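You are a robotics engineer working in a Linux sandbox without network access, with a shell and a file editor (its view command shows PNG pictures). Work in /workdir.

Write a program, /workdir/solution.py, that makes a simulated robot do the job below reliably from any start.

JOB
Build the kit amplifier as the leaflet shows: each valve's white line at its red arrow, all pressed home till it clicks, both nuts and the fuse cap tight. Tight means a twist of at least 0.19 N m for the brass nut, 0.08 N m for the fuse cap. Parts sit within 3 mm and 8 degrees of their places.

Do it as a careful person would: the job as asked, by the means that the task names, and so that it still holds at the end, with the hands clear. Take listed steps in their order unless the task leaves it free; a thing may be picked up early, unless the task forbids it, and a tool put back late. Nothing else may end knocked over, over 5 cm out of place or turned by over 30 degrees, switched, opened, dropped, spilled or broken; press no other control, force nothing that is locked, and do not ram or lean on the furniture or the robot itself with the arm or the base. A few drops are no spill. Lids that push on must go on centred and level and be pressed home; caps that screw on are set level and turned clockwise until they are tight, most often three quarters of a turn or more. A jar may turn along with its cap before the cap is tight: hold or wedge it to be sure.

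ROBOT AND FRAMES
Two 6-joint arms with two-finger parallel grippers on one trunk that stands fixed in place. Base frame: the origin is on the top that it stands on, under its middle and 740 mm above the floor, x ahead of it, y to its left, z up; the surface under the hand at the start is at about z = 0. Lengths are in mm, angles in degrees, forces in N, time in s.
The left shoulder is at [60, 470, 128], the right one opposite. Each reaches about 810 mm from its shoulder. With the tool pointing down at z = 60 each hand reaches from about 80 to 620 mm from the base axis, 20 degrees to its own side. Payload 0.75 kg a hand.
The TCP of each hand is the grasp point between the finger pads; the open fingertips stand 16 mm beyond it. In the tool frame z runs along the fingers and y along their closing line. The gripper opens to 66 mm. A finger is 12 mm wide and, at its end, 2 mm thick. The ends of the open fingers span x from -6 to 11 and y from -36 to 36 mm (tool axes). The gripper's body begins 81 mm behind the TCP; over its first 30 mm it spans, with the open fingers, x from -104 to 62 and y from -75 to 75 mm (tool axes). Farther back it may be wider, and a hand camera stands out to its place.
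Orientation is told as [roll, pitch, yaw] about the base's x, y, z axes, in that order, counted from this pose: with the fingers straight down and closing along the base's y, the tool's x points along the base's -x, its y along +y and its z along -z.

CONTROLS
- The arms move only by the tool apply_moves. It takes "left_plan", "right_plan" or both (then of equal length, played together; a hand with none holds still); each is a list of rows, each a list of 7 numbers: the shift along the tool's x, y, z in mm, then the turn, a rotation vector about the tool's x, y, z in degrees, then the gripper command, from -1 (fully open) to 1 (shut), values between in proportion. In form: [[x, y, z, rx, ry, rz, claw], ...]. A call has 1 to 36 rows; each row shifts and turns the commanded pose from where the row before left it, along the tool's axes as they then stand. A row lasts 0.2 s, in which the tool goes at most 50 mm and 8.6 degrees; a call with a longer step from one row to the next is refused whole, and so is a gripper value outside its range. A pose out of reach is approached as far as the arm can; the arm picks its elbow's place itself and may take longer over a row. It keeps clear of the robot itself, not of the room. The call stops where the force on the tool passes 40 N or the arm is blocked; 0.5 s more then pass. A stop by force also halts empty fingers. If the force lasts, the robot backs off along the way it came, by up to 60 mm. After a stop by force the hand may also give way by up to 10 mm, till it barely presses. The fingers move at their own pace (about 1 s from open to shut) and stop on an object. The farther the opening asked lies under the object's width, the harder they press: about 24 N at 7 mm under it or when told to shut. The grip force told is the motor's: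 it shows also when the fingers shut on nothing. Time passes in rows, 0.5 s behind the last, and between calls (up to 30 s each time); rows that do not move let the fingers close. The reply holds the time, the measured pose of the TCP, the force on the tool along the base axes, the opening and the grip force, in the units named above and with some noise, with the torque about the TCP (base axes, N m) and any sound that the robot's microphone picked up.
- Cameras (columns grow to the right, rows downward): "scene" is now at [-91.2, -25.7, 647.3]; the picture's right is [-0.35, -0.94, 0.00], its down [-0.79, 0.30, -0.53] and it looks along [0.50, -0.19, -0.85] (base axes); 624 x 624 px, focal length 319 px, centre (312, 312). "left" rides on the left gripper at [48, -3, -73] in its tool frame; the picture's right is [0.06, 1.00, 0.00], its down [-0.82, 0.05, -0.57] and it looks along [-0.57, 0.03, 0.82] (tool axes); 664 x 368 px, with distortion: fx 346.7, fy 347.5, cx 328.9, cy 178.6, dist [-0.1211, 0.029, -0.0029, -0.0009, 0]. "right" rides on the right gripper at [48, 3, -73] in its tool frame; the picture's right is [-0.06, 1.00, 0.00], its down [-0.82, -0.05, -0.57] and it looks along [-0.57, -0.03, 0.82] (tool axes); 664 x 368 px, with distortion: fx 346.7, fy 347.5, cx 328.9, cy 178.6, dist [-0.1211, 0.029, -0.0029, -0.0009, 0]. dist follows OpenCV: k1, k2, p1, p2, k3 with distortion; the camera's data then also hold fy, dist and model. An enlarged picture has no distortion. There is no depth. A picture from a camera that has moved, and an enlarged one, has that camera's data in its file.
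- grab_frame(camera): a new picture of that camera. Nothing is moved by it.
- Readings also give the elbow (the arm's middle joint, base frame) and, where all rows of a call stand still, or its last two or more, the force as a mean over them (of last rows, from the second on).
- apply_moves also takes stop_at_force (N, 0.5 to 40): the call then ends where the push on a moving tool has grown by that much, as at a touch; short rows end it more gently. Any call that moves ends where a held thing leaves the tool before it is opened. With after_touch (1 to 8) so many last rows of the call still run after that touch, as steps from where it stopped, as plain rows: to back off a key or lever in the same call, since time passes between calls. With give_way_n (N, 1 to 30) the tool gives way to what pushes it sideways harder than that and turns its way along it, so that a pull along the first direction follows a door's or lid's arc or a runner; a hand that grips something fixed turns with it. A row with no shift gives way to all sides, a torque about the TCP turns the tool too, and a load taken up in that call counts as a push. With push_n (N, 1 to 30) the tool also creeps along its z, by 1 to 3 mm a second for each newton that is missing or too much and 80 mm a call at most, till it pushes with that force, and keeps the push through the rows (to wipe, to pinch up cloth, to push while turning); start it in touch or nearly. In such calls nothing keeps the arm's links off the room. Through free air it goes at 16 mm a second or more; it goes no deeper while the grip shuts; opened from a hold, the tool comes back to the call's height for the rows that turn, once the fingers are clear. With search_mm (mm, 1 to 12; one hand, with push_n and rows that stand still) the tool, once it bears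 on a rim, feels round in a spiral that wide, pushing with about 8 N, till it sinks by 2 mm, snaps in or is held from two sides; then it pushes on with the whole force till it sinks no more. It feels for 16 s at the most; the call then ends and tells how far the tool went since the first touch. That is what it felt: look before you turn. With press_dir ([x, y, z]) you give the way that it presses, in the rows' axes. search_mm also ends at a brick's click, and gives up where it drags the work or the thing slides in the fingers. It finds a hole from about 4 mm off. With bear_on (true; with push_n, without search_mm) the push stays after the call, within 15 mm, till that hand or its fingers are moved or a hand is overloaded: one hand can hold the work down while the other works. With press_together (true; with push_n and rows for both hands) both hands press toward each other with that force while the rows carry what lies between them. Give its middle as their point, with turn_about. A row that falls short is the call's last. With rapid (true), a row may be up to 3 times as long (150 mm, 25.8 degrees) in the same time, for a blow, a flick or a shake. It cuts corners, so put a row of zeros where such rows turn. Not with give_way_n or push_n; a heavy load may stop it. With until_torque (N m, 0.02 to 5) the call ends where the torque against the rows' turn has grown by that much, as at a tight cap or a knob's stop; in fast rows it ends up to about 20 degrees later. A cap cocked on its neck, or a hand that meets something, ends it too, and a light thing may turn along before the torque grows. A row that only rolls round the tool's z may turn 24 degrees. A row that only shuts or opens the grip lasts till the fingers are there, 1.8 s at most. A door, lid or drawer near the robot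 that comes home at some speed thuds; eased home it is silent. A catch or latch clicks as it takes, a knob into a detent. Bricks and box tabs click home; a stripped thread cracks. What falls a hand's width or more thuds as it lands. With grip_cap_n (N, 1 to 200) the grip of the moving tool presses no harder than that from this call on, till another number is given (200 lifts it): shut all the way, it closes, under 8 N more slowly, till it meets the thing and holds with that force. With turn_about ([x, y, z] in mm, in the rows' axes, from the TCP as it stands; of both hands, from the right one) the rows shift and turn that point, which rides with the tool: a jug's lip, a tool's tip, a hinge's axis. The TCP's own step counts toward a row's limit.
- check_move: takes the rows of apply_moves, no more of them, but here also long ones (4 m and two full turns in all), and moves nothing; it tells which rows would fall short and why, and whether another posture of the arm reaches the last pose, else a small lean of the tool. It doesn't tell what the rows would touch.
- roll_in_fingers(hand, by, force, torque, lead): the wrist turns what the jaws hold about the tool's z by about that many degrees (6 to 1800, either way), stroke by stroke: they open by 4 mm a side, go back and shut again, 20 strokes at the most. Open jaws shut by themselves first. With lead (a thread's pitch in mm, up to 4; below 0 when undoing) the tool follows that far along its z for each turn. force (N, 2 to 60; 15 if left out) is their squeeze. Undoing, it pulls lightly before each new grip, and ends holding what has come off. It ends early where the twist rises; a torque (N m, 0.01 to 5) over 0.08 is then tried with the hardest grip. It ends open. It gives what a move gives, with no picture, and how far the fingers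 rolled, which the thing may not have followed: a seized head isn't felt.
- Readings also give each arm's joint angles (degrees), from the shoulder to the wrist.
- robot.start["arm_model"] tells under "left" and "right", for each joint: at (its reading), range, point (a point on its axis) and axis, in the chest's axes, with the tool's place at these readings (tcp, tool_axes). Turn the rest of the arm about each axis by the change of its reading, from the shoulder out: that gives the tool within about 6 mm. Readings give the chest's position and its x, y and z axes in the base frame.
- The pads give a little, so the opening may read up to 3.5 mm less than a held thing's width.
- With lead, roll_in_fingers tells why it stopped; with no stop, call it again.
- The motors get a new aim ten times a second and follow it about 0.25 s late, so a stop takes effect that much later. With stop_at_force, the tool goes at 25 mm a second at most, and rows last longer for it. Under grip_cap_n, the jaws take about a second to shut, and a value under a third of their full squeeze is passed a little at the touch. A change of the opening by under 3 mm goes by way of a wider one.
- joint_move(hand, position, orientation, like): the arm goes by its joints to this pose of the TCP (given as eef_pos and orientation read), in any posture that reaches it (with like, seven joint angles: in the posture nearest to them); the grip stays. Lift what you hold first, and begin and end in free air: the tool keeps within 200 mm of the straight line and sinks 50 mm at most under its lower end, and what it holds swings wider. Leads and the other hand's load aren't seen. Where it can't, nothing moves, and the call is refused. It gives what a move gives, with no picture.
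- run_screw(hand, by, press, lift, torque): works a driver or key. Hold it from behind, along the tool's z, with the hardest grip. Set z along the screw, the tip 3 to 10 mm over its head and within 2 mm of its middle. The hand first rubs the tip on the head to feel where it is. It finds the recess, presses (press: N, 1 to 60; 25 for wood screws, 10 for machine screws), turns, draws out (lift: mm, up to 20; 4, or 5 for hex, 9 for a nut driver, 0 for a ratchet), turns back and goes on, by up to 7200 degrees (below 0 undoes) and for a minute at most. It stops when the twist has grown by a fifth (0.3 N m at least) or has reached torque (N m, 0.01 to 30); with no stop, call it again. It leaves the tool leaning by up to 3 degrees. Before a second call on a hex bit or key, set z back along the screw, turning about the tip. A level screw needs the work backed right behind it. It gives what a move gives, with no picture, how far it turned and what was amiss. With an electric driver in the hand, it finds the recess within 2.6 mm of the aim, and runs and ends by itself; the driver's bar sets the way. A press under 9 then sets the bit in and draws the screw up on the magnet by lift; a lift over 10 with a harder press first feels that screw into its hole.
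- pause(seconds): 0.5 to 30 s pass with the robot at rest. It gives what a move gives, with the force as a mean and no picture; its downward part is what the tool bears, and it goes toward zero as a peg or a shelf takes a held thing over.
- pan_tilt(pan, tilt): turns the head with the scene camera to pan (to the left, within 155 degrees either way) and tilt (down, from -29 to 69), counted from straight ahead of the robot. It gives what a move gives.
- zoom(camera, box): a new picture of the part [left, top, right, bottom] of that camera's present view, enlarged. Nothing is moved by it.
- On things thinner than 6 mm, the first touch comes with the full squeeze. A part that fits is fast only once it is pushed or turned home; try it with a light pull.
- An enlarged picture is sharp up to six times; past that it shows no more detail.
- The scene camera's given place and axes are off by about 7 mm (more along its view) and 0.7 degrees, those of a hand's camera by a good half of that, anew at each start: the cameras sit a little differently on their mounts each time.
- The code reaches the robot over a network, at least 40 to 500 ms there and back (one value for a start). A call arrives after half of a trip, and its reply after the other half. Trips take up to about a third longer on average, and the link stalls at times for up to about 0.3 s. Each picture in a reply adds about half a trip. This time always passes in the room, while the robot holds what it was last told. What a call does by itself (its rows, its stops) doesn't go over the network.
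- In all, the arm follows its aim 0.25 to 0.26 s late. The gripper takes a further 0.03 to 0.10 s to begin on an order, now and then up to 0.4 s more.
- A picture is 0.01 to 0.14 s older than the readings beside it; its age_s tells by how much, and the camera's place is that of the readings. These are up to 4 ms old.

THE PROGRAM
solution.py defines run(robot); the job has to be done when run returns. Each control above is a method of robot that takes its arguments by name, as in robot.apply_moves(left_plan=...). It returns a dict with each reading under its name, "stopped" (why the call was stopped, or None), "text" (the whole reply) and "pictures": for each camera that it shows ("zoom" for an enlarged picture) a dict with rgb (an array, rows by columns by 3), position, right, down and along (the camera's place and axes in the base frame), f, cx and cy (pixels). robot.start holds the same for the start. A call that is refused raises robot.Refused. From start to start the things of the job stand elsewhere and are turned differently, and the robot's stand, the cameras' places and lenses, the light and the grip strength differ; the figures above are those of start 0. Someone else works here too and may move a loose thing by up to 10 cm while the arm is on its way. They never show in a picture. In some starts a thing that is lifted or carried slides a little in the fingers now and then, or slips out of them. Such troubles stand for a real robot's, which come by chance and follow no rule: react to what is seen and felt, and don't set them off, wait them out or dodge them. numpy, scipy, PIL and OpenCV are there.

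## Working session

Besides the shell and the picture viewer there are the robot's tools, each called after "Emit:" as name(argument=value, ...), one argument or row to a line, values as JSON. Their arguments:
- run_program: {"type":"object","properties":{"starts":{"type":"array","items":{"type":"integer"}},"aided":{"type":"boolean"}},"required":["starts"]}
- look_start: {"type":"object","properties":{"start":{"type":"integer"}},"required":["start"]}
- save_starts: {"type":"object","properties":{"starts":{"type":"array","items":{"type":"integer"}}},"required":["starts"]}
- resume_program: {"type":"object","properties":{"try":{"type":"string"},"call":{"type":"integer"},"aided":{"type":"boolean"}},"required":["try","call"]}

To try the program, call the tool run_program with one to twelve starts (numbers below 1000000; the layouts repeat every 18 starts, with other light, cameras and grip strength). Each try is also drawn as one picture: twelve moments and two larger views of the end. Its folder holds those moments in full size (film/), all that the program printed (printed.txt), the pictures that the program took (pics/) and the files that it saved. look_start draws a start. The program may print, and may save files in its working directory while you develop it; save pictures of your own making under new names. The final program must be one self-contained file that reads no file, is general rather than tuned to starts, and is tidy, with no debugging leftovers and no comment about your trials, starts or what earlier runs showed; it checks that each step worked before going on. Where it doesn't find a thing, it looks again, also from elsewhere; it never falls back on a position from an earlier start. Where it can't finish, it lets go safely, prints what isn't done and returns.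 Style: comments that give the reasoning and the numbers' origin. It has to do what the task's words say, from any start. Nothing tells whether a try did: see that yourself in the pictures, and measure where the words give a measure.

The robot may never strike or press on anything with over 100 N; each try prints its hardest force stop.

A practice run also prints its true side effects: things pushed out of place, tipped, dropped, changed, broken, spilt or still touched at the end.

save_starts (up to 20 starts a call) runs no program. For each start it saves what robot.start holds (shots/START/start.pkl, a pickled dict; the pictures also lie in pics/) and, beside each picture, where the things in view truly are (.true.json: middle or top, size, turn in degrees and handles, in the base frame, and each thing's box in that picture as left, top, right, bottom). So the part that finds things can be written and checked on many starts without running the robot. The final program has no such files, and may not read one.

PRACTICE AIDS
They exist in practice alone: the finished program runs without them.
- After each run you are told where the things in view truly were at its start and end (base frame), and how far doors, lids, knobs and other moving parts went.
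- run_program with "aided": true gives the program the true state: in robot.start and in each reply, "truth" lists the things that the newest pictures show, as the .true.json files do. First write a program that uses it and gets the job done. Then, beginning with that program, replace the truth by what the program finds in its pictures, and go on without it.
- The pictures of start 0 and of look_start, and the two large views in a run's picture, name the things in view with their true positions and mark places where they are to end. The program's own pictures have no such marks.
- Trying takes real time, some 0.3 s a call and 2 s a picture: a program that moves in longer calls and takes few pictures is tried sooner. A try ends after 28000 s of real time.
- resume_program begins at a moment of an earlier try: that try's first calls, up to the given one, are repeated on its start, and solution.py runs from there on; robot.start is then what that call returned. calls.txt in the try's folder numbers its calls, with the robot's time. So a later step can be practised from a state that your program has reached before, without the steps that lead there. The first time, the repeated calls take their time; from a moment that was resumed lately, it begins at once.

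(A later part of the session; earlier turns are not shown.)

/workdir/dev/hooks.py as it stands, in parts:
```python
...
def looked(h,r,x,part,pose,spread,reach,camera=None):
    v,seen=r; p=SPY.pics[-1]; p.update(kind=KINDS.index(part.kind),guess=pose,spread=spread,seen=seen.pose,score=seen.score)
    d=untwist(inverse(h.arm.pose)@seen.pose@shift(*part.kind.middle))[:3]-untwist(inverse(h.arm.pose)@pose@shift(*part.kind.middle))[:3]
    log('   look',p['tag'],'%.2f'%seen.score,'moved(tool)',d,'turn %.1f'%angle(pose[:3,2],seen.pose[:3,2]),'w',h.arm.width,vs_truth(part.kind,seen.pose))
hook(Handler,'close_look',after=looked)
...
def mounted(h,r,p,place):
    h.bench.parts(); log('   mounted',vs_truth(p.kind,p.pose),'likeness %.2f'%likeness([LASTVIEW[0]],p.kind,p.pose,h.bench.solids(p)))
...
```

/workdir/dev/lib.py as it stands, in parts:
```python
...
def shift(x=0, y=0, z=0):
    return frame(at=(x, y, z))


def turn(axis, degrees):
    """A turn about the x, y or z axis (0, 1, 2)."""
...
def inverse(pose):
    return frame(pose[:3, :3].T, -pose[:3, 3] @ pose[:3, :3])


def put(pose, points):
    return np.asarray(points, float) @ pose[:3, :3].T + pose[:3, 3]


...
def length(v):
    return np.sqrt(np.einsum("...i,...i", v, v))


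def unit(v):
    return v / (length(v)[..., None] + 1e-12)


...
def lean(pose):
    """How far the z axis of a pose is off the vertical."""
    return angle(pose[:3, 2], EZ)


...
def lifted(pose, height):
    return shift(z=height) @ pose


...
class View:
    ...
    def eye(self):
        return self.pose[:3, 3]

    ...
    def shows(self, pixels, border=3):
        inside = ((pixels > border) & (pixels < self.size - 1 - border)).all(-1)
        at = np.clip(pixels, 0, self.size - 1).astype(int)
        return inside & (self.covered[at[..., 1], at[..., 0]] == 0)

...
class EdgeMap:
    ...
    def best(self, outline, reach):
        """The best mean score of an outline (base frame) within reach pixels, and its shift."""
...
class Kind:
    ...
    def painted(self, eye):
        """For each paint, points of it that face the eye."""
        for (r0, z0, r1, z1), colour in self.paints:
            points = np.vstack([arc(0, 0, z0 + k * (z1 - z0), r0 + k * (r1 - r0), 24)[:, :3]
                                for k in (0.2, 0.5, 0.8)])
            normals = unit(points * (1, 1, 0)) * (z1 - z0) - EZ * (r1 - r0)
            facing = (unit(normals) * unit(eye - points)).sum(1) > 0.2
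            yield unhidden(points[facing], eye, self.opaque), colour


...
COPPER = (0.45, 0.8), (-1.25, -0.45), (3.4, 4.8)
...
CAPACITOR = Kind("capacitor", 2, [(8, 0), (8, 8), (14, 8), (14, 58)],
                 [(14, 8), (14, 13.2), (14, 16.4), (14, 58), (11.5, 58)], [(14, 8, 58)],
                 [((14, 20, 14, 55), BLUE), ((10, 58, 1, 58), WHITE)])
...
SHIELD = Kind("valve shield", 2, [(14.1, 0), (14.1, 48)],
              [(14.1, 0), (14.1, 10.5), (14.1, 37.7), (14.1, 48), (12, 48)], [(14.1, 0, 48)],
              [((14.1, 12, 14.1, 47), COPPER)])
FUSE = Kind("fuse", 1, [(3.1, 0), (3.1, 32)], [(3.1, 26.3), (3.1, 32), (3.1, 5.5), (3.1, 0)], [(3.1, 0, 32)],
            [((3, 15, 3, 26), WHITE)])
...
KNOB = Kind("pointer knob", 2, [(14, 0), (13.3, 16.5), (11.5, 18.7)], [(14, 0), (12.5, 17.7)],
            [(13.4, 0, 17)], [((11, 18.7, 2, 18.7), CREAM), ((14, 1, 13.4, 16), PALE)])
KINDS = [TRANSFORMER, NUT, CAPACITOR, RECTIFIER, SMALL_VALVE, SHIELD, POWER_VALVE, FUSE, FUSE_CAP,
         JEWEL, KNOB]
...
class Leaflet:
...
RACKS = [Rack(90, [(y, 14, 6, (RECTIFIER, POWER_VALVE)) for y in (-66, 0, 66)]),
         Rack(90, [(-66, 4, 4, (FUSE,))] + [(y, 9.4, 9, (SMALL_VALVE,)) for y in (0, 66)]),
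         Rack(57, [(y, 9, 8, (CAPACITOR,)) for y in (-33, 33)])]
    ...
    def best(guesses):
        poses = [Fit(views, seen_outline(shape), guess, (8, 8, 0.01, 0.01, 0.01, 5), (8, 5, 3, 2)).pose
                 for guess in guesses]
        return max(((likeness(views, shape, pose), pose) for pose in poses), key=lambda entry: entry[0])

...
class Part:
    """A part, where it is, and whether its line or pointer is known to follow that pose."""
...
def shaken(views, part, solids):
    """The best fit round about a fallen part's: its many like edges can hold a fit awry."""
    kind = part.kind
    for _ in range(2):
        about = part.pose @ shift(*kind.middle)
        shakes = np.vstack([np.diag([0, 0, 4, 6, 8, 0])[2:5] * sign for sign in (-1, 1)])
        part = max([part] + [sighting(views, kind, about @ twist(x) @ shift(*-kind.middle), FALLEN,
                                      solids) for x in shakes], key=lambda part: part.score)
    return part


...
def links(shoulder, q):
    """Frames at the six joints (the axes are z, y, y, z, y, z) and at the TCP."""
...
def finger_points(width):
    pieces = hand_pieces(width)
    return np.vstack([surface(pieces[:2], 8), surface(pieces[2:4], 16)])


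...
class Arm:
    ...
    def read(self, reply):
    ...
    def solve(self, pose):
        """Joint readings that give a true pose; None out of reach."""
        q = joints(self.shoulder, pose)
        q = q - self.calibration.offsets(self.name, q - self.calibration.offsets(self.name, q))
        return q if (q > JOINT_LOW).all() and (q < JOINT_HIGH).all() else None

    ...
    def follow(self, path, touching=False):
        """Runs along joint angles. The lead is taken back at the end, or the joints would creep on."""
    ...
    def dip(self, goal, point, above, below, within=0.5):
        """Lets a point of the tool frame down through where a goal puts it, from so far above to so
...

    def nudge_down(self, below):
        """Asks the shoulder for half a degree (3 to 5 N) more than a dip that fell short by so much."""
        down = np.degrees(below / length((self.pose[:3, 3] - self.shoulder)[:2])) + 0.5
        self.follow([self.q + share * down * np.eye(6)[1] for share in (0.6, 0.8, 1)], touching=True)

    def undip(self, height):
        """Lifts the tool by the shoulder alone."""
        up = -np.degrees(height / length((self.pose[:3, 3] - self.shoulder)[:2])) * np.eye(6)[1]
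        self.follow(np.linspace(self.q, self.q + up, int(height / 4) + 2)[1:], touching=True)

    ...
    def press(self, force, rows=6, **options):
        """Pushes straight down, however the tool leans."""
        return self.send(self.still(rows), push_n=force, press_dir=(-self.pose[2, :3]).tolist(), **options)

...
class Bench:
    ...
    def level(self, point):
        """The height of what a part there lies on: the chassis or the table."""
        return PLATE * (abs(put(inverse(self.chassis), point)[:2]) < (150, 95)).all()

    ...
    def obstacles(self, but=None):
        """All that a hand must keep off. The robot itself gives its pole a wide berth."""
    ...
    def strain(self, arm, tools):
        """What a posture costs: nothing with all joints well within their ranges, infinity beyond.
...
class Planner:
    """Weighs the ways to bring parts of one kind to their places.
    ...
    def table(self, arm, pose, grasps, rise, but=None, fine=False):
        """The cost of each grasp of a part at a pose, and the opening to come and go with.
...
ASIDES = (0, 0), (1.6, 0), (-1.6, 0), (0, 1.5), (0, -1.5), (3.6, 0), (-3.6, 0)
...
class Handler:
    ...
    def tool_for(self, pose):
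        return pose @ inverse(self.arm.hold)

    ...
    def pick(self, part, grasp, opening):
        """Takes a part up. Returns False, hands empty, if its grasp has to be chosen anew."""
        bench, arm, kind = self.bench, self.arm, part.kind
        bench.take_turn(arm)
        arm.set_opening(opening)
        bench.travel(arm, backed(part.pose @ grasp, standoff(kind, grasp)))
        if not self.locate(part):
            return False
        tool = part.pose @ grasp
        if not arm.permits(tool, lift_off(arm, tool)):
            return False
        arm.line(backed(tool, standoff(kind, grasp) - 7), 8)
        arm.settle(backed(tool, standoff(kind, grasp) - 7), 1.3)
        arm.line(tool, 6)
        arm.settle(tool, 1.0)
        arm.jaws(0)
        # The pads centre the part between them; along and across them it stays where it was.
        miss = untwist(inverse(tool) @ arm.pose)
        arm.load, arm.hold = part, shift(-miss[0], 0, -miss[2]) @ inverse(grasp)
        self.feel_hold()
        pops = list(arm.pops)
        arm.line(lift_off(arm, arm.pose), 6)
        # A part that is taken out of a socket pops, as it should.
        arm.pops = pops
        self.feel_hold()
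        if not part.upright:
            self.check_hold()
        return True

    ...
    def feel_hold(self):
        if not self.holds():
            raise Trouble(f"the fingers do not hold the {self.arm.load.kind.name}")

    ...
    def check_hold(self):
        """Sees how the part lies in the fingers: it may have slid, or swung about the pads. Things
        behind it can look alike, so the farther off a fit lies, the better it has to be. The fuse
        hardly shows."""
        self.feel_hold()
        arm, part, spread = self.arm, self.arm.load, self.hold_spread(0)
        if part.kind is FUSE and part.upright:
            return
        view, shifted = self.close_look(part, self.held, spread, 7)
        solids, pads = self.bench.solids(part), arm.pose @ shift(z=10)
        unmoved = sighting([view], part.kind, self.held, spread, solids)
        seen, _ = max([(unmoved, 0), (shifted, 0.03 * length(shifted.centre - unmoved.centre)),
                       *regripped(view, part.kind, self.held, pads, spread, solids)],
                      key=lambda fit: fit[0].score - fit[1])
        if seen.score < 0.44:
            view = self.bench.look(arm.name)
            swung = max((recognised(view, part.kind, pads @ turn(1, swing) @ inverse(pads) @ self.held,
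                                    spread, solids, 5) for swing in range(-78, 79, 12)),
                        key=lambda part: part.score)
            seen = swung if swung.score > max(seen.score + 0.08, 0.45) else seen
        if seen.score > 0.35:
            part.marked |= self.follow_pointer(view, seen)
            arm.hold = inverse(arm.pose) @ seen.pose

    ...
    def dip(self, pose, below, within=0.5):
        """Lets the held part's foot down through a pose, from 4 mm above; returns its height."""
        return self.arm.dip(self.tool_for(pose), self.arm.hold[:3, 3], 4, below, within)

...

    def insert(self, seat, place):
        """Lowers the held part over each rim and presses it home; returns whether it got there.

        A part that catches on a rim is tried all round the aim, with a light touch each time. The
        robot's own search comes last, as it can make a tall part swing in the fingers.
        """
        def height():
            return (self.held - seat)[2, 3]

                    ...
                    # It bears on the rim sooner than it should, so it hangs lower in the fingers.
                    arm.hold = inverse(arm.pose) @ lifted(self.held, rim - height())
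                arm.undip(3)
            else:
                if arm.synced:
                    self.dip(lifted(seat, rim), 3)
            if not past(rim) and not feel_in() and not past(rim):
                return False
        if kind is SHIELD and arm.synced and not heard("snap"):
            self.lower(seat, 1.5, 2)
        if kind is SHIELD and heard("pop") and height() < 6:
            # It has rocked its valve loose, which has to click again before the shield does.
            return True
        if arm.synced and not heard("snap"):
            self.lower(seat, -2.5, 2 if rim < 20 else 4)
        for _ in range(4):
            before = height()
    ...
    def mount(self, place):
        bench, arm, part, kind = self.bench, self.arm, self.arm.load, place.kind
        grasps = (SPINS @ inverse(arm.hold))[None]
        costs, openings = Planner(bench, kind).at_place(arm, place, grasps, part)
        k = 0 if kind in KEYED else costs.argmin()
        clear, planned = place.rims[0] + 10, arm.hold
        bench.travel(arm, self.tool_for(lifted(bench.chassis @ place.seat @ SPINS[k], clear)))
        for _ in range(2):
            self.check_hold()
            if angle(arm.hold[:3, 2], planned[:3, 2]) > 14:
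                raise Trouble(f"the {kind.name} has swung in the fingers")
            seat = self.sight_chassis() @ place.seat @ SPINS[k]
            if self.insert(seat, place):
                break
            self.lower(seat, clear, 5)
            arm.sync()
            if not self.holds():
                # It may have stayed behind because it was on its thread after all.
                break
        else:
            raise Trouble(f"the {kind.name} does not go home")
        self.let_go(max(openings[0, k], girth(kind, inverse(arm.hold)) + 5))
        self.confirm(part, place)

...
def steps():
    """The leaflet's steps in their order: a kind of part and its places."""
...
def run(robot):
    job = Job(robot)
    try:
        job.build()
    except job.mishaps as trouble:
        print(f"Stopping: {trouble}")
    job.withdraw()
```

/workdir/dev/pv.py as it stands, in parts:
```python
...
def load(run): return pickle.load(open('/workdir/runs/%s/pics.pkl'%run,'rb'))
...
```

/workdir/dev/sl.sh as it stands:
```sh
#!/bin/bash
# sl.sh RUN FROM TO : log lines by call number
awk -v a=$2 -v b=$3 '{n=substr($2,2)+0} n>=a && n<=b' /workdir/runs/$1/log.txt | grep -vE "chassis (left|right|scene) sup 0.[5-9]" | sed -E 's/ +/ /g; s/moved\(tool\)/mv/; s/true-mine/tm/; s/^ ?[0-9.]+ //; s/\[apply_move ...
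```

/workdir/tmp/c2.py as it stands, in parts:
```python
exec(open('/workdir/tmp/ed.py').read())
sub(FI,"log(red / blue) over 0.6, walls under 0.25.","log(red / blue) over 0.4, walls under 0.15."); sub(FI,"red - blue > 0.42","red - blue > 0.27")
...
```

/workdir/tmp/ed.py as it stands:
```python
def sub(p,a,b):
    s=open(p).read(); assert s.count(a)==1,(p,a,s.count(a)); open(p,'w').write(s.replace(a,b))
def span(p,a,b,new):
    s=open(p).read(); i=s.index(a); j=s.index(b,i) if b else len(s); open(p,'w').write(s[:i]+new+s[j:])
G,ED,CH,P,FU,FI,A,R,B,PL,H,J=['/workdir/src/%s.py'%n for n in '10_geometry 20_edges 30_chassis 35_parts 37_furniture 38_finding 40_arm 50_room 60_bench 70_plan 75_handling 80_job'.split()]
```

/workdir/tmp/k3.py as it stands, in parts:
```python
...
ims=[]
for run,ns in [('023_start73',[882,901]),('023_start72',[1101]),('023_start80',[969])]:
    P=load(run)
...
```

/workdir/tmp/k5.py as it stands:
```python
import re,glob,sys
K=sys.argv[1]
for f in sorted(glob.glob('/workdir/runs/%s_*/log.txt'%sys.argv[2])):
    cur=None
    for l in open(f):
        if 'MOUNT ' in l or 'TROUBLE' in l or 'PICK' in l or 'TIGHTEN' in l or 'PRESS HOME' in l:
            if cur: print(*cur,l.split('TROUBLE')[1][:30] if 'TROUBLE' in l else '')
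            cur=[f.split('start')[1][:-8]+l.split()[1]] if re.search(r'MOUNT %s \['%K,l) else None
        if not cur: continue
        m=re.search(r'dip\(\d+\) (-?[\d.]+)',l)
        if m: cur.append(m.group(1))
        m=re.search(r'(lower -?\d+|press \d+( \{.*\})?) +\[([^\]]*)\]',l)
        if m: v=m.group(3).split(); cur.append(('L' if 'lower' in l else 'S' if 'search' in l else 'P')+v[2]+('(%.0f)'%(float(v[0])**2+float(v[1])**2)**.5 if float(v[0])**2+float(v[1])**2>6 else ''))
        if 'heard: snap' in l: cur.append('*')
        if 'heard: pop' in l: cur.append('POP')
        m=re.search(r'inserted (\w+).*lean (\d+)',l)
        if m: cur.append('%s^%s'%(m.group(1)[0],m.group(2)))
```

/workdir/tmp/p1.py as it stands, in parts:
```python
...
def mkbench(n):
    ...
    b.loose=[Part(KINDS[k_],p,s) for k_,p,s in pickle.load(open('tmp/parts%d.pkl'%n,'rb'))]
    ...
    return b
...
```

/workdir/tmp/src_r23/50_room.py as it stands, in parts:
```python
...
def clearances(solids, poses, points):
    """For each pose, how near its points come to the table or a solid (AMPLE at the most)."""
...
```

```bash
cd /workdir; sed -n '1,37p' src/20_edges.py; sed -n '/^class EdgeMap/,/^def /p' src/20_edges.py src/38_finding.py | head -70; grep -h -B1 -A3 -E "look check_hold 0\.(2|3)[0-9]" runs/023_*/log.txt | grep -E "look check_hold 0\.(2|3)" | sed -E 's/ +/ /g; s/moved\(tool\)/mv/; s/true-mine/tm/' | cut -c1-140; cat tmp/ed.py
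```

```text
# ---------------------------------------------------------------------------------------------
# Pictures, and fitting the edges of a known shape to them
# ---------------------------------------------------------------------------------------------

def stated_pose(picture):
    u, _, v = np.linalg.svd(np.array([picture["right"], picture["down"], picture["along"]]).T)
    return frame(u @ v, picture["position"])


class View:
    """A picture with the best known pose of its camera."""

    def __init__(self, picture, camera):
        self.camera = camera
        self.rgb = picture["rgb"]
        self.stated = self.pose = stated_pose(picture)
        self.focal = np.array([picture["f"], picture.get("fy", picture["f"])])
        self.centre = np.array([picture["cx"], picture["cy"]])
        self.lens = picture.get("dist")
        self.size = np.array(self.rgb.shape[1::-1])
        # The square root evens out contrast between sunlit and shaded places; the blur takes
        # the grain and the sharpening halos out.
        self.tone = cv2.GaussianBlur(np.sqrt(self.rgb.astype(np.float32) + 8) * 16, (0, 0), 0.8)
        self.covered = np.zeros(self.rgb.shape[:2], np.uint8)
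        dx, dy = (cv2.Sobel(self.tone, -1, *order, scale=1 / 8) for order in ((1, 0), (0, 1)))
        xx, xy, yy = (np.einsum("ijk,ijk->ij", a, b) for a, b in ((dx, dx), (dx, dy), (dy, dy)))
        self.slopes = np.sqrt(xx + yy)
        # The edges' doubled direction as a vector: 1 long on a clear edge, 0 on plain ground.
        # Grain gives a squared slope of about 2; an edge of 6 counts half.
        self.field = np.dstack([xx - yy, 2 * xy]) / (xx + yy + 6)[..., None]

    @property
    def eye(self):
        return self.pose[:3, 3]

class EdgeMap:
    """A view's edges, shrunk and blurred, for sliding outlines over them.

    An outline scores +1 on clear edges of its own direction and -1 on edges across it, so that
    a tangle of other edges gives no more than plain ground does.
    """

    MARGIN = 120

    def __init__(self, view, shrink, blur=0.6):
        self.view, self.shrink = view, shrink
        field = cv2.GaussianBlur(view.field * (view.covered == 0)[..., None], (0, 0), blur * shrink)
        scaling = np.array([[1 / shrink, 0, self.MARGIN], [0, 1 / shrink, self.MARGIN]])
        field = cv2.warpAffine(field, scaling, (view.size / shrink).astype(int) + 2 * self.MARGIN)
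        # Wood grain has a direction all over, which must not pass for an edge.
        field -= cv2.GaussianBlur(field, (0, 0), 4)
        self.field = np.ascontiguousarray(field.transpose(2, 0, 1))

    def busy(self, point, half):
        """Whether there are clear edges of all directions round a point: more than lines give."""
        scale = self.view.scale(point) / self.shrink
        x, y = self.view.project(point) / self.shrink + self.MARGIN
        x0, x1, y0, y1 = np.maximum([x, x, y, y] + half * scale * np.array([-1, 1, -1, 1]), 0).astype(int)
        slanted = self.field[1, y0:y1, x0:x1]
        return min((slanted > 0.3).sum(), (slanted < -0.3).sum()) > 3 * scale

    def best(self, outline, reach):
        """The best mean score of an outline (base frame) within reach pixels, and its shift."""
        pixels, normals = in_picture(self.view, outline)
        n = min(int(reach / self.shrink) + 1, self.MARGIN // 2)
        side, count = 2 * n + 1, len(pixels)
        windows = np.lib.stride_tricks.sliding_window_view(self.field, (side, side), (1, 2))
        x, y = np.clip(np.round(pixels / self.shrink).astype(int) + self.MARGIN - n,
                       0, np.array(windows.shape[2:0:-1]) - 1).T
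        scores = doubled(normals).ravel() @ windows[[0, 1], y[:, None], x[:, None]].reshape(-1, side ** 2)
        row, column = divmod(scores.argmax(), side)
        return scores.max() / max(count, 1), np.array([column - n, row - n]) * self.shrink


def agreement(view, outline):
1168.2 #655 look check_hold 0.35 mv [ 2.7 -6.2 0.1] turn 0.1 w 26.5 tm [2.6 1.4 0.3] yaw 1 tilt 7 z [67.0, 175.0]
1878.6 #1030 look check_hold 0.27 mv [7.5 5. 0. ] turn 0.3 w 28.4 tm [-12. -3.8 2.4] yaw -3 tilt 16 z [67.0, 171.0]
2242.5 #1223 look check_hold 0.35 mv [0. 0.2 0.1] turn 0.3 w 16.9 no truth
1105.5 #637 look check_hold 0.37 mv [-0.1 0.1 -0. ] turn 0.4 w 30.8 tm [ 3.8 -5. -0.5] yaw 160 tilt 3 z [14.0, 118.0]
1288.6 #743 look check_hold 0.34 mv [ 0.4 -0.4 0.2] turn 0.3 w 26.4 tm [-0.7 0.4 -1. ] yaw 42 tilt 0 z [117.0, 165.0]
1187.0 #741 look check_hold 0.35 mv [-1.2 -1.1 0. ] turn 0.1 w 26.3 tm [-0.3 -0.4 1.8] yaw 40 tilt 0 z [118.0, 167.0]
1239.2 #772 look check_hold 0.33 mv [-0.2 -0.7 0.3] turn 0.6 w 27.0 tm [-0.8 -0.2 0.8] yaw 150 tilt 0 z [119.0, 168.0]
 911.1 #524 look check_hold 0.33 mv [-7.9 -1.7 1.8] turn 0.5 w 26.5 tm [ 5. -6.1 -13.7] yaw 60 tilt 0 z [59.0, 117.0]
1075.2 #668 look check_hold 0.30 mv [ 0.5 -0.6 0.7] turn 0.3 w 25.7 tm [-0.7 0.3 0.7] yaw -68 tilt 1 z [117.0, 165.0]
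def sub(p,a,b):
    s=open(p).read(); assert s.count(a)==1,(p,a,s.count(a)); open(p,'w').write(s.replace(a,b))
def span(p,a,b,new):
    s=open(p).read(); i=s.index(a); j=s.index(b,i) if b else len(s); open(p,'w').write(s[:i]+new+s[j:])
G,ED,CH,P,FU,FI,A,R,B,PL,H,J=['/workdir/src/%s.py'%n for n in '10_geometry 20_edges 30_chassis 35_parts 37_furniture 38_finding 40_arm 50_room 60_bench 70_plan 75_handling 80_job'.split()]
```

```bash
cd /workdir; for k in "power valve" "small valve" transformer "brass nut"; do echo "== $k"; python3 tmp/k5.py "$k" 023 | tr '\n' ';' | sed 's/ ;/; /g'; echo; done; dev/sl.sh 023_start72 945 1060 140 | grep -vE "contrast|find_line" | head -40
```

```text
== power valve
72#970 2.2 0.0 -0.0 -0.7 -0.4 -1.4 -0.7 -1.1 S9.1(13) F^3 -1.5 -2.1 L2.3(7) P0.2(8) P0.1(8) * S-1.7(4) T^15; 72#1077 -4.5 * L2.2 T^1; 73#836 -4.1 * L2.1 T^1; 73#861 -4.6 * L2.2 T^1; 74#973 -4.1 * L-0.3 T^1; 74#1022 -4.3 * L1.2 T^0; 75#750 -5.1 * L1. T^1; 75#802 -2.4 L0.1 * P-1. T^2; 76#790 -1.1 L-0.1 * P-1.1 T^0; 76#844 -4.3 L-0.2 * P-1.4 T^1; 77#921 -3.6 * L0.6 T^1; 77#975 0.5 0.4 -3.2 * L0.9 T^1; 78#903 0.7 0.6 -3.9 * L0.9 T^1; 78#942 -3.5 * L0.8 T^0; 80#885 -5.0 * L1.2 T^1; 80#941 -1.7 L0.1 * P-0.7 T^1; 82#934 0.8 0.6 -5.1 * L1. T^1; 82#993 -2.2 L0.3 * P-1. T^0; 84#921 -3.5 * L-1.4 T^0; 84#975 -1.2 L1. * P0.3 T^1; 
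== small valve
72#717 -6.3 * L-1.7 T^0; 72#784 -4.0 * L1.7 T^1; 73#689 -4.5 * L1. T^1; 73#718 -3.8 * L0.7 T^1; 74#672 -1.8 L0.7 * P-0.3 T^0; 74#719 * -6.0 T^2; 75#602 -5.0 * L-0. T^0; 75#656 -5.5 * L-1.6 T^0; 76#575 -3.7 * L-0.4 T^1; 76#597 -3.0 * L-0.2 T^1; 77#746 0.4 0.1 0.3 -2.5 * T^0; 77#812 0.9 -3.1 * L0.9 T^0; 78#590 -2.9 * L0.9 T^0; 78#652 -5.0 * L0.7 T^1; 80#660 -2.6 * L1. T^1; 80#689 1.6 0.8 1.0 0.8 * L1. T^1; 82#646 -3.4 * L0.7 T^0; 82#670 -2.2 * T^1; 83#589 -5.6 * L-0. T^1; 83#632 -3.3 * L0.2 T^1; 84#702 -2.8 * L1.6 T^1; 84#764 -3.6 * L1.7 T^1; 
== transformer
72#50 -1.5 L0.5 P0.3 T^12; 72#80 -4.6 L0.3 P0.2 T^25; 73#47 -4.6 L0.7 P0.7 T^0; 73#74 -5.1 L0.2 P0.1 T^25; 74#46 -5.5 L0.9 P0.8 T^1; 74#90 1.5 L1.4 P1.3 T^1; 75#47 -4.4 L0.6 P0.5 T^1; 75#103 0.8 -6.2 L0.5 P0.4 T^0; 76#46 -3.9 L1.3 P1.3 T^1; 76#86 -7.8 L1.9 P1.9 T^1; 77#47 -4.2 L-0.2 P-0.1 T^1; 77#72 -6.0 L-0.1 P0. T^12; 78#47 -3.3 L0.9 P0.8 T^2; 78#84  stopped in row 8 (right hand);78#107 -3.4 L1.2 P1.2 T^1; 80#46 -5.1 L0.8 P0.8 T^1; 80#72 -4.8 L1.4 P1.3 T^13; 82#61 0.5 L2.(4) P1.3(3) T^6; 82#102 -4.9 L1. P1. T^0; 83#48 -3.4 L1.3 P1.3 T^0; 83#74 -3.9 L1.4 P1.4 T^11; 84#75 -4.3 L1. P1.1 T^1; 84#118 -4.3 L0.9 P0.9 T^1; 86#47 -5.6 L0.6 P0.2 T^0; 86#71 -2.9 L2.1 P1.9 T^1; 
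== brass nut
72#103 -4.0 L0.8 P0.7 T^1; 72#273 -3.3 L1.4 P1.4 T^11; 73#98 -5.8 L-0.3 P-0.4 T^0; 73#264 -2.0 L-0.7 P-0.7 T^1; 74#118 -3.0 L-0.1 P-0.3 T^1; 74#285 -0.2 L1.5 P1.5 T^12; 75#133 -5.9 L-1.2 P-1.4 T^0; 75#289 -5.5 L-0.2 P-0.4 T^0; 76#113 -3.0 L-1. P-2.2 T^0; 76#278 -5.9 L2.4 P2.2 T^1; 77#95 -4.3 L0.8 P0.7 T^0; 77#255 1.1 -4.8 L1.2 P1.1 T^13; 78#131 -4.3 L0.7 P0.6 T^1; 78#315 -3.0 L0.7 P0.6 T^1; 80#96 -5.8 L-0.2 P-0.2 T^1; 80#287 0.6 L0.2 P0. T^12; 82#124 -4.4 L-0.6 P-0.7 T^12; 82#319 1.9 -3.0 L2. P2. T^12; 83#99 -7.6 L-0.9 P-0.9 T^0; 83#266 1.2 -3.2 L1.5 P1.5 T^1; 84#142 -3.0 L1.8 P1.7 T^12; 84#325 -4.3 L1.6 P1.6 T^0; 86#96 -2.4 L-0.7 P-0.8 T^1; 86#273 -6.0 L0.5 P0.4 T^1; 
#945 heard: pop
#949 heard: snap
#949 dip(4) -0.0 miss [-0.1 -0.1] F [-2.2, -2.8, 9.5] [-0.15, -0.06, -0.03] w 0.0 
#950 pressed -0.0 ['snap', 'pop', 'snap', 'snap', 'snap', 'snap', 'snap', 'pop', 'snap', 'snap', 'pop', 'snap', 'pop', 'pop', 'snap', 'pop',
#950 PICK power valve right at [ 454.4 -423.4 47.5] lean 0 tilt 0 open 47.0 score 0.65
#953 look locate 0.63 mv [-0.7 -1.5 0. ] turn 0.0 w 46.8 tm [-0.3 0.5 0.4] yaw 0 tilt 0 z [0.0, 95.0]
#963 look check_hold 0.66 mv [-0.1 0.1 0.1] turn 1.0 w 28.0 tm [-0.5 -0.3 -1.2] yaw 1 tilt 1 z [186.0, 282.0]
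#970 line True
#970 MOUNT power valve [-100. -12.]
#972 look check_hold 0.68 mv [-0.2 0. 0. ] turn 0.7 w 28.0 tm [-0.9 -1.1 -2. ] yaw -0 tilt 1 z [68.0, 164.0]
#978 dip(5) 2.2 miss [ 0.8 -0. ] [ 2.2 1.4 12.4 0.7 -0.6 0. ] F [-1.0, -3.3, 9.0] [-0.04, -0.01, -0.02] w 28.0 
#988 dip(8) 0.0 miss [ 0.9 -0.3] [ 2.2 1.7 10.2 -0.1 -0. -0.2] F [-0.8, -1.1, 7.3] [-0.19, 0.0, -0.02] w 28.0 
#993 dip(3) -0.0 miss [-0.4 0.2] [-1.1 0.4 10.2 0. 0.1 -0.2] F [-0.3, -1.4, 7.3] [-0.2, 0.03, -0.03] w 28.0 
#998 dip(3) -0.7 miss [-0.1 0.3] [ 1.1 0.8 9.5 -0.1 -0. -0.3] F [-1.2, -3.1, 3.9] [0.1, -0.02, 0.01] w 28.1 
#1008 dip(8) -0.4 miss [0.8 0.8] [ 0.5 3.2 9.8 0. -0. -0.2] F [0.3, -0.6, 9.0] [-0.19, 0.05, -0.01] w 28.3 
#1013 dip(3) -1.4 miss [ 0.4 -0.3] [ 4. 2.8 8.8 -0.6 -0.2 -0.3] F [-0.5, -3.5, 3.5] [0.06, 0.0, -0.01] w 28.3 
#1020 dip(5) -0.7 miss [-0. 0.5] [-2.6 0.2 9.5 0.5 0.2 -0.2] F [0.0, -1.5, 5.6] [-0.2, 0.08, -0.06] w 28.3 
#1026 dip(4) -1.1 miss [0.2 0.6] [ 0.3 1.8 9.1 0.3 -0. -0.1] F [0.3, -2.8, 2.1] [0.13, 0.02, 0.0] w 28.3 
#1027 went: [-8.8, 6.3, 0.1]
#1027 press 8 {'search_mm': 5} [-6.8 10.6 9.1 1. -0.7 -0.2] F [2.58, -0.88, 9.77] [-0.23, -0.14, 0.03] w 28.4 unsynced
#1027 inserted False ['snap', 'pop', 'snap', 'snap', 'snap', 'snap', 'snap', 'pop', 'snap', 'snap', 'pop', 'snap', 'pop', 'pop', 'snap', 'po
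#1028 lower 20 F [0.3, 0.1, 0.8] [-0.06, 0.06, 0.04] w 28.4 unsynced
#1030 look check_hold 0.27 mv [7.5 5. 0. ] turn 0.3 w 28.4 tm [-12. -3.8 2.4] yaw -3 tilt 16 z [67.0, 171.0]
#1040 dip(9) -1.5 miss [-0.9 0.1] [ 0.2 2.4 8.7 0. -0.1 -0.2] F [1.0, -0.8, 3.0] [0.04, 0.03, 0.06] w 28.0 
#1048 dip(6) -2.1 miss [-0.2 0.6] [ 1.8 3.3 8.1 -0.2 -0.1 0.2] F [1.4, -1.6, 0.7] [0.12, -0.02, 0.01] w 28.0 
#1050 lower -2 [ 3.2 6.5 2.3 1.2 -0.4 0.2] F [0.9, 0.1, 1.7] [0.17, -0.18, 0.26] w 28.0 
#1051 press 11 [ 3.4 6.9 0.2 1.4 -0.4 0.3] F [1.01, -3.5, 12.36] [0.09, -0.24, 0.25] w 28.0 unsynced
#1052 press 11 [ 3.3 7. 0.1 1.4 -0.4 0.3] F [0.82, -3.57, 13.34] [-0.08, -0.22, 0.25] w 28.0 unsynced
#1053 went: [-3.2, -4.0, -1.9] | heard: snap |  it sank and bears again, or is held from two sides
#1053 press 8 {'search_mm': 5} [-0.7 3.7 -1.7 2.1 0.4 1. ] F [-0.76, -2.28, 9.92] [-0.03, -0.25, -0.09] w 28.0 unsynced
#1053 inserted True ['snap', 'pop', 'snap', 'snap', 'snap', 'snap', 'snap', 'pop', 'snap', 'snap', 'pop', 'snap', 'pop', 'pop', 'snap', 'pop
#1058 look confirm 0.77 mv [-0.1 0. -0. ] turn 0.4 w 46.7 tm [-0.4 0.5 1. ] yaw -1 tilt 0 z [51.0, 146.0]
#1058 mounted tm [-0.5 0.5 1. ] yaw -1 tilt 0 z [51.0, 146.0] likeness 0.77
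#1058 PICK power valve right at [ 520.6 -610. 47.5] lean 0 tilt 0 open 47.0 score 0.65
```

```bash
cd /workdir; sed -n '/^class Part/,/^def /p' src/38_finding.py src/35_parts.py | head -40; sed -n '/def __init__/,/def dip/p' src/40_arm.py | sed -n '/class Arm/,$p' | sed -n 1,175p
```

```text
class Part:
    """A part, where it is, and whether its line or pointer is known to follow that pose."""

    def __init__(self, kind, pose, score=0.0):
        self.kind, self.pose, self.score = kind, pose, score
        self.marked = self.laid_out = self.clicked = self.reseated = False
        self.place, self.seat, self.turned = None, None, 0.0

    @property
    def centre(self):
        return put(self.pose, self.kind.middle)

    @property
    def solid(self):
        return self.kind.solid(self.pose)

    @property
    def upright(self):
        return lean(self.pose) < 12

    def overlaps(self, other):
        return any(b.solid.gap(put(a.pose, a.kind.points * (0.5, 0.5, 1)))[12:-12].min() < -1
                   for a, b in ((self, other), (other, self)))


# How far a rough match may be off, along and about the part's own axes.
STANDING, FALLEN = (4, 4, 0.01, 0.01, 0.01, 0.01), (6, 6, 6, 8, 8, 0.01)


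def in_the_way(solids, view, kind, pose):
class Arm:
    """One arm, moved by true poses of its TCP."""

    def __init__(self, robot, name, calibration):
        self.robot, self.name, self.calibration = robot, name, calibration
        calibration.arms[name] = self
        model = robot.start["arm_model"][name]
        self.shoulder = np.add(robot.start["chest position"], model["point"][1])
        self.signs = np.array([model["axis"][0][2], 1, 1] * 2)[[0, 1, 2, 3, 4, 3]]
        # All that was heard, and where the hand was when a latch gave way.
        self.sounds, self.pops = [], []
        self.read(robot.start)
        self.mount = inverse(self.stated) @ stated_pose(robot.start["pictures"][name])
        self.command = self.stated
        self.synced = False
        self.extra, self.doubt = np.zeros((6, 2)), np.tile(np.diag([0.3, 0.1]) ** 2, (6, 1, 1))
        self.claw = -1.0
        # The part in the fingers, and its pose in the tool frame.
        self.load = self.hold = None

    def read(self, reply):
        self.reply = reply
        axes = Rotation.from_euler("xyz", reply[self.name + "_orientation"], degrees=True)
        self.stated = frame(axes.as_matrix(), reply[self.name + "_eef_pos"]) @ TOOL_DOWN
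        self.q = self.joints_at(self.stated)
        self.width = reply[self.name + "_width"]
        self.sounds += [reply["heard"]] if "heard" in reply else []
        self.pops += [self.stated[:3, 3]] * (reply.get("heard") == "pop")
        return reply

    def joints_at(self, stated):
        """The joint readings are rounded to 0.1 degree, the pose is finer: use that if it can."""
        told = np.delete(self.reply[self.name + "_joint angles"], 2) * self.signs
        q = joints(self.shoulder, stated)
        return told + wrap(q - told) if q[2] > 20 else told

    def pose_at(self, q):
        return links(self.shoulder, q + self.calibration.offsets(self.name, q))[-1]

    @property
    def pose(self):
        return self.pose_at(self.q)

    def solve(self, pose):
        """Joint readings that give a true pose; None out of reach."""
        q = joints(self.shoulder, pose)
        q = q - self.calibration.offsets(self.name, q - self.calibration.offsets(self.name, q))
        return q if (q > JOINT_LOW).all() and (q < JOINT_HIGH).all() else None

    def elbow_y(self, q):
        """How far to the right the arm sticks out: by its elbow (48 mm thick), or leaning back by
        the corner of its upper arm (35 mm)."""
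        waist, upper = np.sin(np.radians(q[..., 0])), np.radians(q[..., 1])
        return self.shoulder[1] + np.minimum(
            UPPER_ARM * np.sin(upper + np.radians(UPPER_ARM_BEND)) * waist - 48,
            300 * np.sin(upper) * waist - 35)

    def reach(self, pose):
        q = self.solve(pose)
        if q is None:
            raise Trouble("out of reach")
        return q

    def play(self, commands):
        """Plays commanded joint angles, a row for each, split up where a row would be too long."""
        rows = []
        for q in commands:
            goal = links(self.shoulder, q)[-1]
            whole = untwist(inverse(self.command) @ goal)
            only_rolls = abs(whole[:5]).max() < 0.02
            count = int(max(length(whole[:3]) / 48, length(whole[3:]) / (23.9 if only_rolls else 8.4))) + 1
            for left in range(count, 0, -1):
                step = untwist(inverse(self.command) @ goal) / left
                step[:5] *= not only_rolls
                self.command = self.command @ twist(step)
                rows.append([*map(float, step), float(self.claw)])
        for first in range(0, len(rows), 36):
            reply = self.send(rows[first:first + 36])
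            if reply["stopped"]:
                break
        return reply

    def send(self, rows, **options):
        reply = self.read(self.robot.apply_moves(**{self.name + "_plan": rows}, **options))
        if reply["stopped"] or "out of reach" in reply["text"] or "push_n" in options:
            # After a stop or a guided move the robot's command is only roughly known.
            self.command, self.synced = self.stated, False
        return reply

    def sync(self):
        """joint_move takes an absolute pose, which makes the command known again. For free air."""
        if self.synced:
            return
        goal = links(self.shoulder, self.resting(self.q))[-1]
        turns = Rotation.from_matrix((goal @ TOOL_DOWN)[:3, :3]).as_euler("xyz", degrees=True)
        try:
            self.read(self.robot.joint_move(
                hand=self.name, position=goal[:3, 3].tolist(), orientation=turns.tolist(),
                like=self.reply[self.name + "_joint angles"]))
            self.command, self.synced = goal, True
        except self.robot.Refused:
            pass

    def resting(self, q):
        """The command under which the joints stay at q."""
        return q - slack(q)[0] - self.extra[:, 0]

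    def leading(self, path):
        """Commands for a run of joint angles, each just far enough ahead to make its joint slide."""
        ways = np.tanh(np.diff([self.q, *path], axis=0) / 0.06)
        return [self.resting(q) + (slack(q)[1] - self.extra[:, 1]) * way for q, way in zip(path, ways)]

    def permits(self, *poses):
        """Whether the robot would go through some poses; it keeps well off its own body."""
        path = [*map(self.solve, poses)]
        if any(q is None for q in path):
            return False
        self.sync()
        commands = self.leading([*np.linspace(self.q, path[0], 8)[1:], *path[1:]])
        goals = [self.command] + [links(self.shoulder, q)[-1] for q in commands]
        rows = [[*map(float, untwist(inverse(a) @ b)), self.claw] for a, b in zip(goals, goals[1:])]
        return "short" not in self.robot.check_move(**{self.name + "_plan": rows})["text"]

    def follow(self, path, touching=False):
        """Runs along joint angles. The lead is taken back at the end, or the joints would creep on."""
        steps, commands = np.diff([self.q, *path], axis=0), self.leading(path)
        reply = self.play(commands + [commands[-1], self.resting(path[-1])])
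        if reply["stopped"] and not touching:
            raise Trouble(reply["stopped"])
        if self.synced and not touching:
            self.learn(self.q - path[-1], np.tanh(steps[-1] / 0.06), abs(steps).sum())

    def wind(self, command):
        """Turns the hand clockwise to a command; returns the torque against that, in N m."""
        reply = self.play([command])
        if reply["stopped"]:
            raise Trouble(reply["stopped"])
        return -self.pose[:3, 2] @ reply[self.name + "_moment"]

    def learn(self, miss, way, travelled):
        """A Kalman filter for each joint: how much more it hangs and how much less it trails than
        slack() says. A joint lands within about 0.12 degree; its sag drifts as the arm travels."""
        self.doubt[:, 0, 0] += min(0.001 * travelled, 0.05)
        self.doubt[:, 1, 1] += 0.0005
        slopes = np.stack([np.ones(6), way], 1) * (abs(way) > 0.8)[:, None]
        both = (self.doubt @ slopes[..., None])[..., 0]
        gain = both / ((both * slopes).sum(1) + 0.12 ** 2)[:, None]
        self.extra = np.clip(self.extra + gain * miss[:, None], (-3, -0.4), (3, 0.2))
        self.doubt -= gain[:, :, None] * both[:, None]

    def settle(self, goal, within, point=(0, 0, 0), way=EZ):
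        """Nudges the joints till a point of the tool frame is so near to where the goal puts it.

        Errors along the way it will go on count less. The wrist joints jump by 0.3 degree when they
        break free, so they are left alone once the tool points right to 0.8 degree, and each try
        asks for less.
        """
        for nudges in range(8):
            miss = put(goal, point) - put(self.pose, point)
            askew = length(untwist(inverse(goal) @ self.pose)[3:]) > 0.8
            near = length(miss - 0.7 * (miss @ way) * way) < within + 0.12 * nudges
            if nudges == 7 or near and not askew:
                return
            if askew:
                self.follow([self.reach(goal)])
            else:
                _, slopes = derivative(
                    lambda q: put(self.pose_at(np.r_[q, self.q[3:]]), point), self.q[:3])
                self.follow([self.q + np.r_[np.linalg.solve(slopes, miss), 0, 0, 0]])

    def dip(self, goal, point, above, below, within=0.5):
```

```bash
cd /workdir; cat > tmp/e1.py <<'E'
exec(open('/workdir/tmp/ed.py').read())
span(A,'    def nudge_down(','    def undip(','''    @property
    def give(self):
        """How far beyond a contact the tool is asked to go to press with 6 N. The shoulder yields
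        a radian to 150 N m, so the arm is four times as stiff at half the reach."""
        return 6 * length((self.pose[:3, 3] - self.shoulder)[:2]) ** 2 / 150e3

    def nudge_down(self, depth):
        """Asks the shoulder alone for so many mm more, and half a degree for its friction; but for
        no more than it takes to press lightly."""
        reach = length((self.pose[:3, 3] - self.shoulder)[:2])
        down = min(np.degrees(depth / reach) + 0.5, np.degrees(self.give / reach)) * np.eye(6)[1]
        self.follow([self.q + share * down for share in (0.6, 0.8, 1)], touching=True)

''')
sub(FI,"self.marked = self.laid_out = self.clicked = self.reseated = False","self.marked = self.laid_out = self.strained = self.clicked = self.reseated = False")
sub(P,"[((14.1, 12, 14.1, 47), COPPER)])","[((14.1, 12, 14.1, 47), COPPER), ((14.1, 48, 12, 48), COPPER)])")
sub(P,"facing = (unit(normals) * unit(eye - points)).sum(1) > 0.2","# Seen at a slant, bare metal mirrors what is round it.\n            facing = (unit(normals) * unit(eye - points)).sum(1) > (0.45 if colour is COPPER else 0.2)")
sub(H,'''        self.feel_hold()
        if not part.upright:
            self.check_hold()
''','''        self.feel_hold()
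        part.strained = not part.upright
        if part.strained:
            self.check_hold()
''')
sub(H,'''        """Sees how the part lies in the fingers: it may have slid, or swung about the pads. Things
        behind it can look alike, so the farther off a fit lies, the better it has to be. The fuse
        hardly shows."""''','''        """Sees how the part lies in the fingers. It may have slid; if it was held level or pressed
        on, it may also have swung far about the pads. Things behind it can look alike, so the
        farther off a fit lies, the better it has to be. The fuse hardly shows while it hangs."""''')
sub(H,"if part.kind is FUSE and part.upright:","if part.kind is FUSE and not part.strained:")
sub(H,"        if seen.score < 0.44:\n","        if seen.score < 0.44 and part.strained:\n")
span(H,'    def insert(self, seat, place):','        if kind is SHIELD and arm.synced and not heard("snap"):','''    def wring(self, seat):
        """Works a tight plug down with small turns to and fro, which take over its friction."""
        goal = lifted(seat, (self.held - seat)[2, 3] - self.arm.give * 1.5)
        self.arm.follow([self.arm.reach(self.tool_for(goal @ turn(2, degrees)))
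                         for degrees in (6, 12, 6, 0, -6, -12, -6, 0)], touching=True)

    def insert(self, seat, place, may_search):
        """Lowers the held part over each rim and presses it home; returns whether it got there.

        A part that catches on a rim is tried all round the aim, with a light touch each time. The
        robot's own search comes last, as it can make a tall part swing in the fingers.
        """
        def height():
            return (self.held - seat)[2, 3]

        def heard(sound):
            return sound in arm.sounds[first:]

        def feel_in():
            reply = arm.press(8, 2, search_mm=5)
            return "two sides" in (reply["stopped"] or "") and length((self.held - seat)[:2, 3]) < 4

        def past(rim):
            return height() < rim - 2.5 or heard("snap")

        def coax(aim, level):
            """Pushes on lightly, for as long as the part follows, till its foot is below a level."""
            for _ in range(6):
                before = height()
                if before < level or heard("snap") or not arm.synced:
                    return
                if kind is CAPACITOR:
                    self.wring(aim)
                else:
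                    arm.nudge_down(min(before - level, 2.5) + 2)
                if before - height() < 0.7:
                    return

        arm, kind, first = self.arm, place.kind, len(self.arm.sounds)
        arm.load.strained = True
        for rim in place.rims:
            for aside in ASIDES if arm.synced else ():
                aim = shift(*aside[0] * arm.pose[:2, 0] + aside[1] * arm.pose[:2, 1]) @ seat
                self.dip(lifted(aim, rim), min(4.5, arm.give))
                coax(aim, rim - 2.5)
                if past(rim) or not arm.synced:
                    seat = aim
                    break
                if height() > rim + 2:
                    # It bears on the rim sooner than it should, so it hangs lower in the fingers.
                    arm.hold = inverse(arm.pose) @ lifted(self.held, rim - height())
                arm.undip(3)
            else:
                if arm.synced and may_search:
                    self.dip(lifted(seat, rim), min(3, arm.give))
            if not past(rim) and not (may_search and (feel_in() or past(rim))):
                return False
        if kind is CAPACITOR:
            coax(seat, -3)
''')
sub(H,"        for _ in range(2):\n            self.check_hold()","        for attempt in range(3):\n            self.check_hold()")
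sub(H,"if self.insert(seat, place):","if self.insert(seat, place, attempt > 0):")
E
python3 tmp/e1.py; python3 build.py; cat > tmp/st.py <<'E'
"""bench from a stateN.pkl"""
import sys; sys.path[:0]=['/workdir/dev','/workdir/tmp']
from p1 import *
from pv import load,pview,render
def from_state(run,n):
    st=pickle.load(open('/workdir/runs/%s/state%d.pkl'%(run,n),'rb')); lay=int(run.split('start')[1])%18
    b=mkbench(18+lay); b.calibration.x=st['x']; b.calibration.anchor=st['anchor']; b.wall=st['wall']; b.racks=[(RACKS[i],p) for i,p in st['racks']]; b.leaflets=st['leaflets']
    b.loose,b.mounted,allp=[],[],[]
    for k,pose,m,marked in st['parts']:
        p=Part(KINDS[k],pose); p.marked=marked; allp.append(p)
        if m: p.seat=inverse(b.chassis)@pose; b.mounted.append(p)
        else: b.loose.append(p)
    for a,(q,w,hold,i) in zip(b.arms,st['arms']): a.q,a.width,a.hold,a.load=q,w,hold,None if i is None else allp[i]
    return b
E
cat > tmp/k7.py <<'E'
from st import *
np.set_printoptions(precision=1)
b=from_state('023_start73',988); p=[p for p in b.loose if p.kind is FUSE][0]; print(p.centre,lean(p.pose))
pl=Planner(b,FUSE); a=b.arms[1] if b.arms[1].name=='right' else b.arms[0]
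c,o=pl.table(a,p.pose,pl.all_grasps,25,p); print(np.isfinite(c).sum(),c.min())
T=p.pose@pl.all_grasps; ok=(T[...,2,2]<-0.3)&np.isfinite(b.strain(a,T)); T=T[ok]
cl=clearances(b.obstacles(p),T,finger_points(12)); print(np.sort(cl)[::-1][:10]); print(np.sort(put(T[cl.argmax()],finger_points(12))[:,2])[:5]); print(finger_points(12)[finger_points(12)[:,2]>10])
b=from_state('023_start82',1213); p=[p for p in b.loose if p.kind is KNOB][0]; a=[a for a in b.arms if a.name=='left'][0]
way=Planner(b,KNOB).best(p,steps()[-1].places[0],b.arms); T=p.pose@way[2]
def gap(arm,tools):
    base = [arm.shoulder * (1, 1, 0) + (x, y, 54) for x in (-18, 29) for y in (-19, 19)]
    hand = np.array([(4, -33, 12, 1), (4, 33, 12, 1), (1, -42, -44, 1), (1, 42, -44, 1), (-76, 0, -117, 1)])
    placed = (hand @ np.swapaxes(tools, -1, -2))[..., :3]
    return (length(placed[..., None, :] - base).min(-1) - (88, 88, 109, 109, 92))
print(way[0],gap(a,T),gap(a,links(a.shoulder,a.solve(T))[-1]))
b=from_state('023_start80',1162); a=[a for a in b.arms if a.load][0]; print(a.q,a.pose[:3,3],a.solve(lifted(a.pose,30)),a.solve(lifted(a.pose,60)))
E
cd tmp; cd ..; PYTHONPATH=tmp python3 tmp/k7.py; cat src/50_room.py
```

```text
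# ---------------------------------------------------------------------------------------------
# Keeping clear of things
# ---------------------------------------------------------------------------------------------

AMPLE = 20.0


def clearances(solids, poses, points):
    """For each pose, how near its points come to the table or a solid (AMPLE at the most)."""
    poses = np.asarray(poses)
    placed = points @ poses[:, :3, :3].transpose(0, 2, 1) + poses[:, None, :3, 3]
    least = np.minimum(placed[..., 2].min(1), AMPLE)
    owner, placed = np.repeat(np.arange(len(poses)), len(points)), placed.reshape(-1, 3)
    low, high = placed.min(0) - AMPLE, placed.max(0) + AMPLE
    for solid in solids:
        if (solid.low < high).all() and (solid.high > low).all():
            near = np.flatnonzero(placed[:, 2] < solid.high[2] + AMPLE)
            for axis in range(2):
                along = placed[near, axis]
                near = near[(along > solid.low[axis] - AMPLE) & (along < solid.high[axis] + AMPLE)]
            np.minimum.at(least, owner[near], solid.gap(placed[near]))
    return least


def route(arm, goal, solids, points, wall):
    """Joint angles to pass on the way to a tool pose: up, across and down, as low as is clear.

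    It keeps 12 mm from the solids, though near its ends it need be no clearer than they are.
    Long ways pass over the tallest loose part (108 mm), in case one has been moved unseen.
    """
    def overhead(pose, level):
        """Raises the lowest point to a level. The hand leans about that point: toward the
        shoulder when it is too far off, away from it when the arm would fold too tightly."""
        lowest = min(put(pose, points), key=lambda point: point[2])
        stops, rise = [], level - lowest[2]
        axis = unit(np.cross(EZ, arm.shoulder - lowest))
        for step in np.diff(np.r_[0:rise:25, max(rise, 0)]):
            pose, lowest = lifted(pose, step), lowest + step * EZ
            for _ in range(20):
                q = arm.solve(pose)
                if q is not None and q[2] > 30 and arm.elbow_y(q) > wall + 7:
                    stops.append(q)
                    break
                sense = -1.5 if joints(arm.shoulder, pose)[2] > 80 else 1
                pose = shift(*lowest) @ twist(np.r_[0, 0, 0, sense * axis]) @ shift(*-lowest) @ pose
        return stops

    def shortfall(stops):
        path = [arm.q]
        for a, b in zip([arm.q] + stops, stops):
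            count = int(abs(b - a) @ (0.6, 0.6, 0.5, 0.3, 0.3, 0.12)) + 1
            path += [a + (b - a) * (k + 1) / count for k in range(count)]
        poses = np.array([arm.pose_at(q) for q in path])
        gaps = np.minimum(clearances(solids, poses, points), arm.elbow_y(np.array(path)) - wall + 6)
        away = length(poses[:, None, :3, 3] - poses[[0, -1], :3, 3])
        return (np.minimum((gaps[[0, -1]] - 1 + 0.05 * away).min(1), 12) - gaps).max()

    def detours(a, b):
        """Straight across; with the arm folded, which keeps it off the far things; or swerving."""
        yield []
        yield [q * (1, 0, 0, 0, 0, 1) + (0, -15, 95, 0, 95, 0) for q in (a, b)]
        for waist, roll in ((20, 0), (-20, 0), (0, 70), (0, -70), (40, 0), (-40, 0)):
            yield [np.clip((a + b) / 2 + (waist, 0, 0, 0, 0, roll), JOINT_LOW, JOINT_HIGH)]

    @functools.cache
    def ways(level):
        ups, downs = overhead(start, level), overhead(goal, level)[::-1] + [end]
        return [ups + middle + downs for middle in detours([arm.q, *ups][-1], downs[0])]

    start, end, options = arm.pose, arm.reach(goal), []
    near = length(goal[:3, 3] - start[:3, 3]) < 70
    for detour in range(8):
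        for level in (0, 90, 125, 170, 215, 280)[0 if near else 2:]:
            stops = ways(level)[detour]
            options.append((shortfall(stops), stops))
            if options[-1][0] <= 0.8 * detour:
                return stops
    missing, stops = min(options, key=lambda option: option[0])
    if missing > 8:
        raise Trouble("no clear way")
    return stopsTraceback (most recent call last):
  File "/workdir/tmp/k7.py", line 1, in <module>
    from st import *
  File "/workdir/tmp/st.py", line 3, in <module>
    from p1 import *
  File "/workdir/tmp/p1.py", line 2, in <module>
    from data import *
  File "/workdir/dev/data.py", line 4, in <module>
    from lib import *
  File "/workdir/dev/lib.py", line 7, in <module>
    import cv2
ModuleNotFoundError: No module named 'cv2'
```

```bash
cd /workdir; python3 tmp/k7.py
```

```text
[314.  194.8   2.5] 84.87906202896819
0 inf
[-7.1 -7.2 -7.3 -7.3 -7.3 -7.4 -7.4 -7.5 -7.5 -7.5]
[-6.9 -5.3 -4.9 -3.8 -3.3]
[[-6.  -6.  16.5]
 [ 0.5 -6.  16.5]
 [ 7.  -6.  16.5]
 [-6.  -8.5 16.5]
 [ 0.5 -8.5 16.5]
 [ 7.  -8.5 16.5]
 [-6.   6.  16.5]
 [ 0.5  6.  16.5]
 [ 7.   6.  16.5]
 [-6.   8.5 16.5]
 [ 0.5  8.5 16.5]
 [ 7.   8.5 16.5]]
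1.555017170308363 [ 51.3  69.   26.2  49.  139.3] [ 60.5  77.2  33.7  55.4 144.5]
[-31.1  42.4  60.2  12.4  75.5 -80.8] [552.6 218.4  45.3] [-31.1  41.   57.   12.2  80.1 -79.8] [-31.1  40.2  52.7  12.   85.1 -78.8]
```

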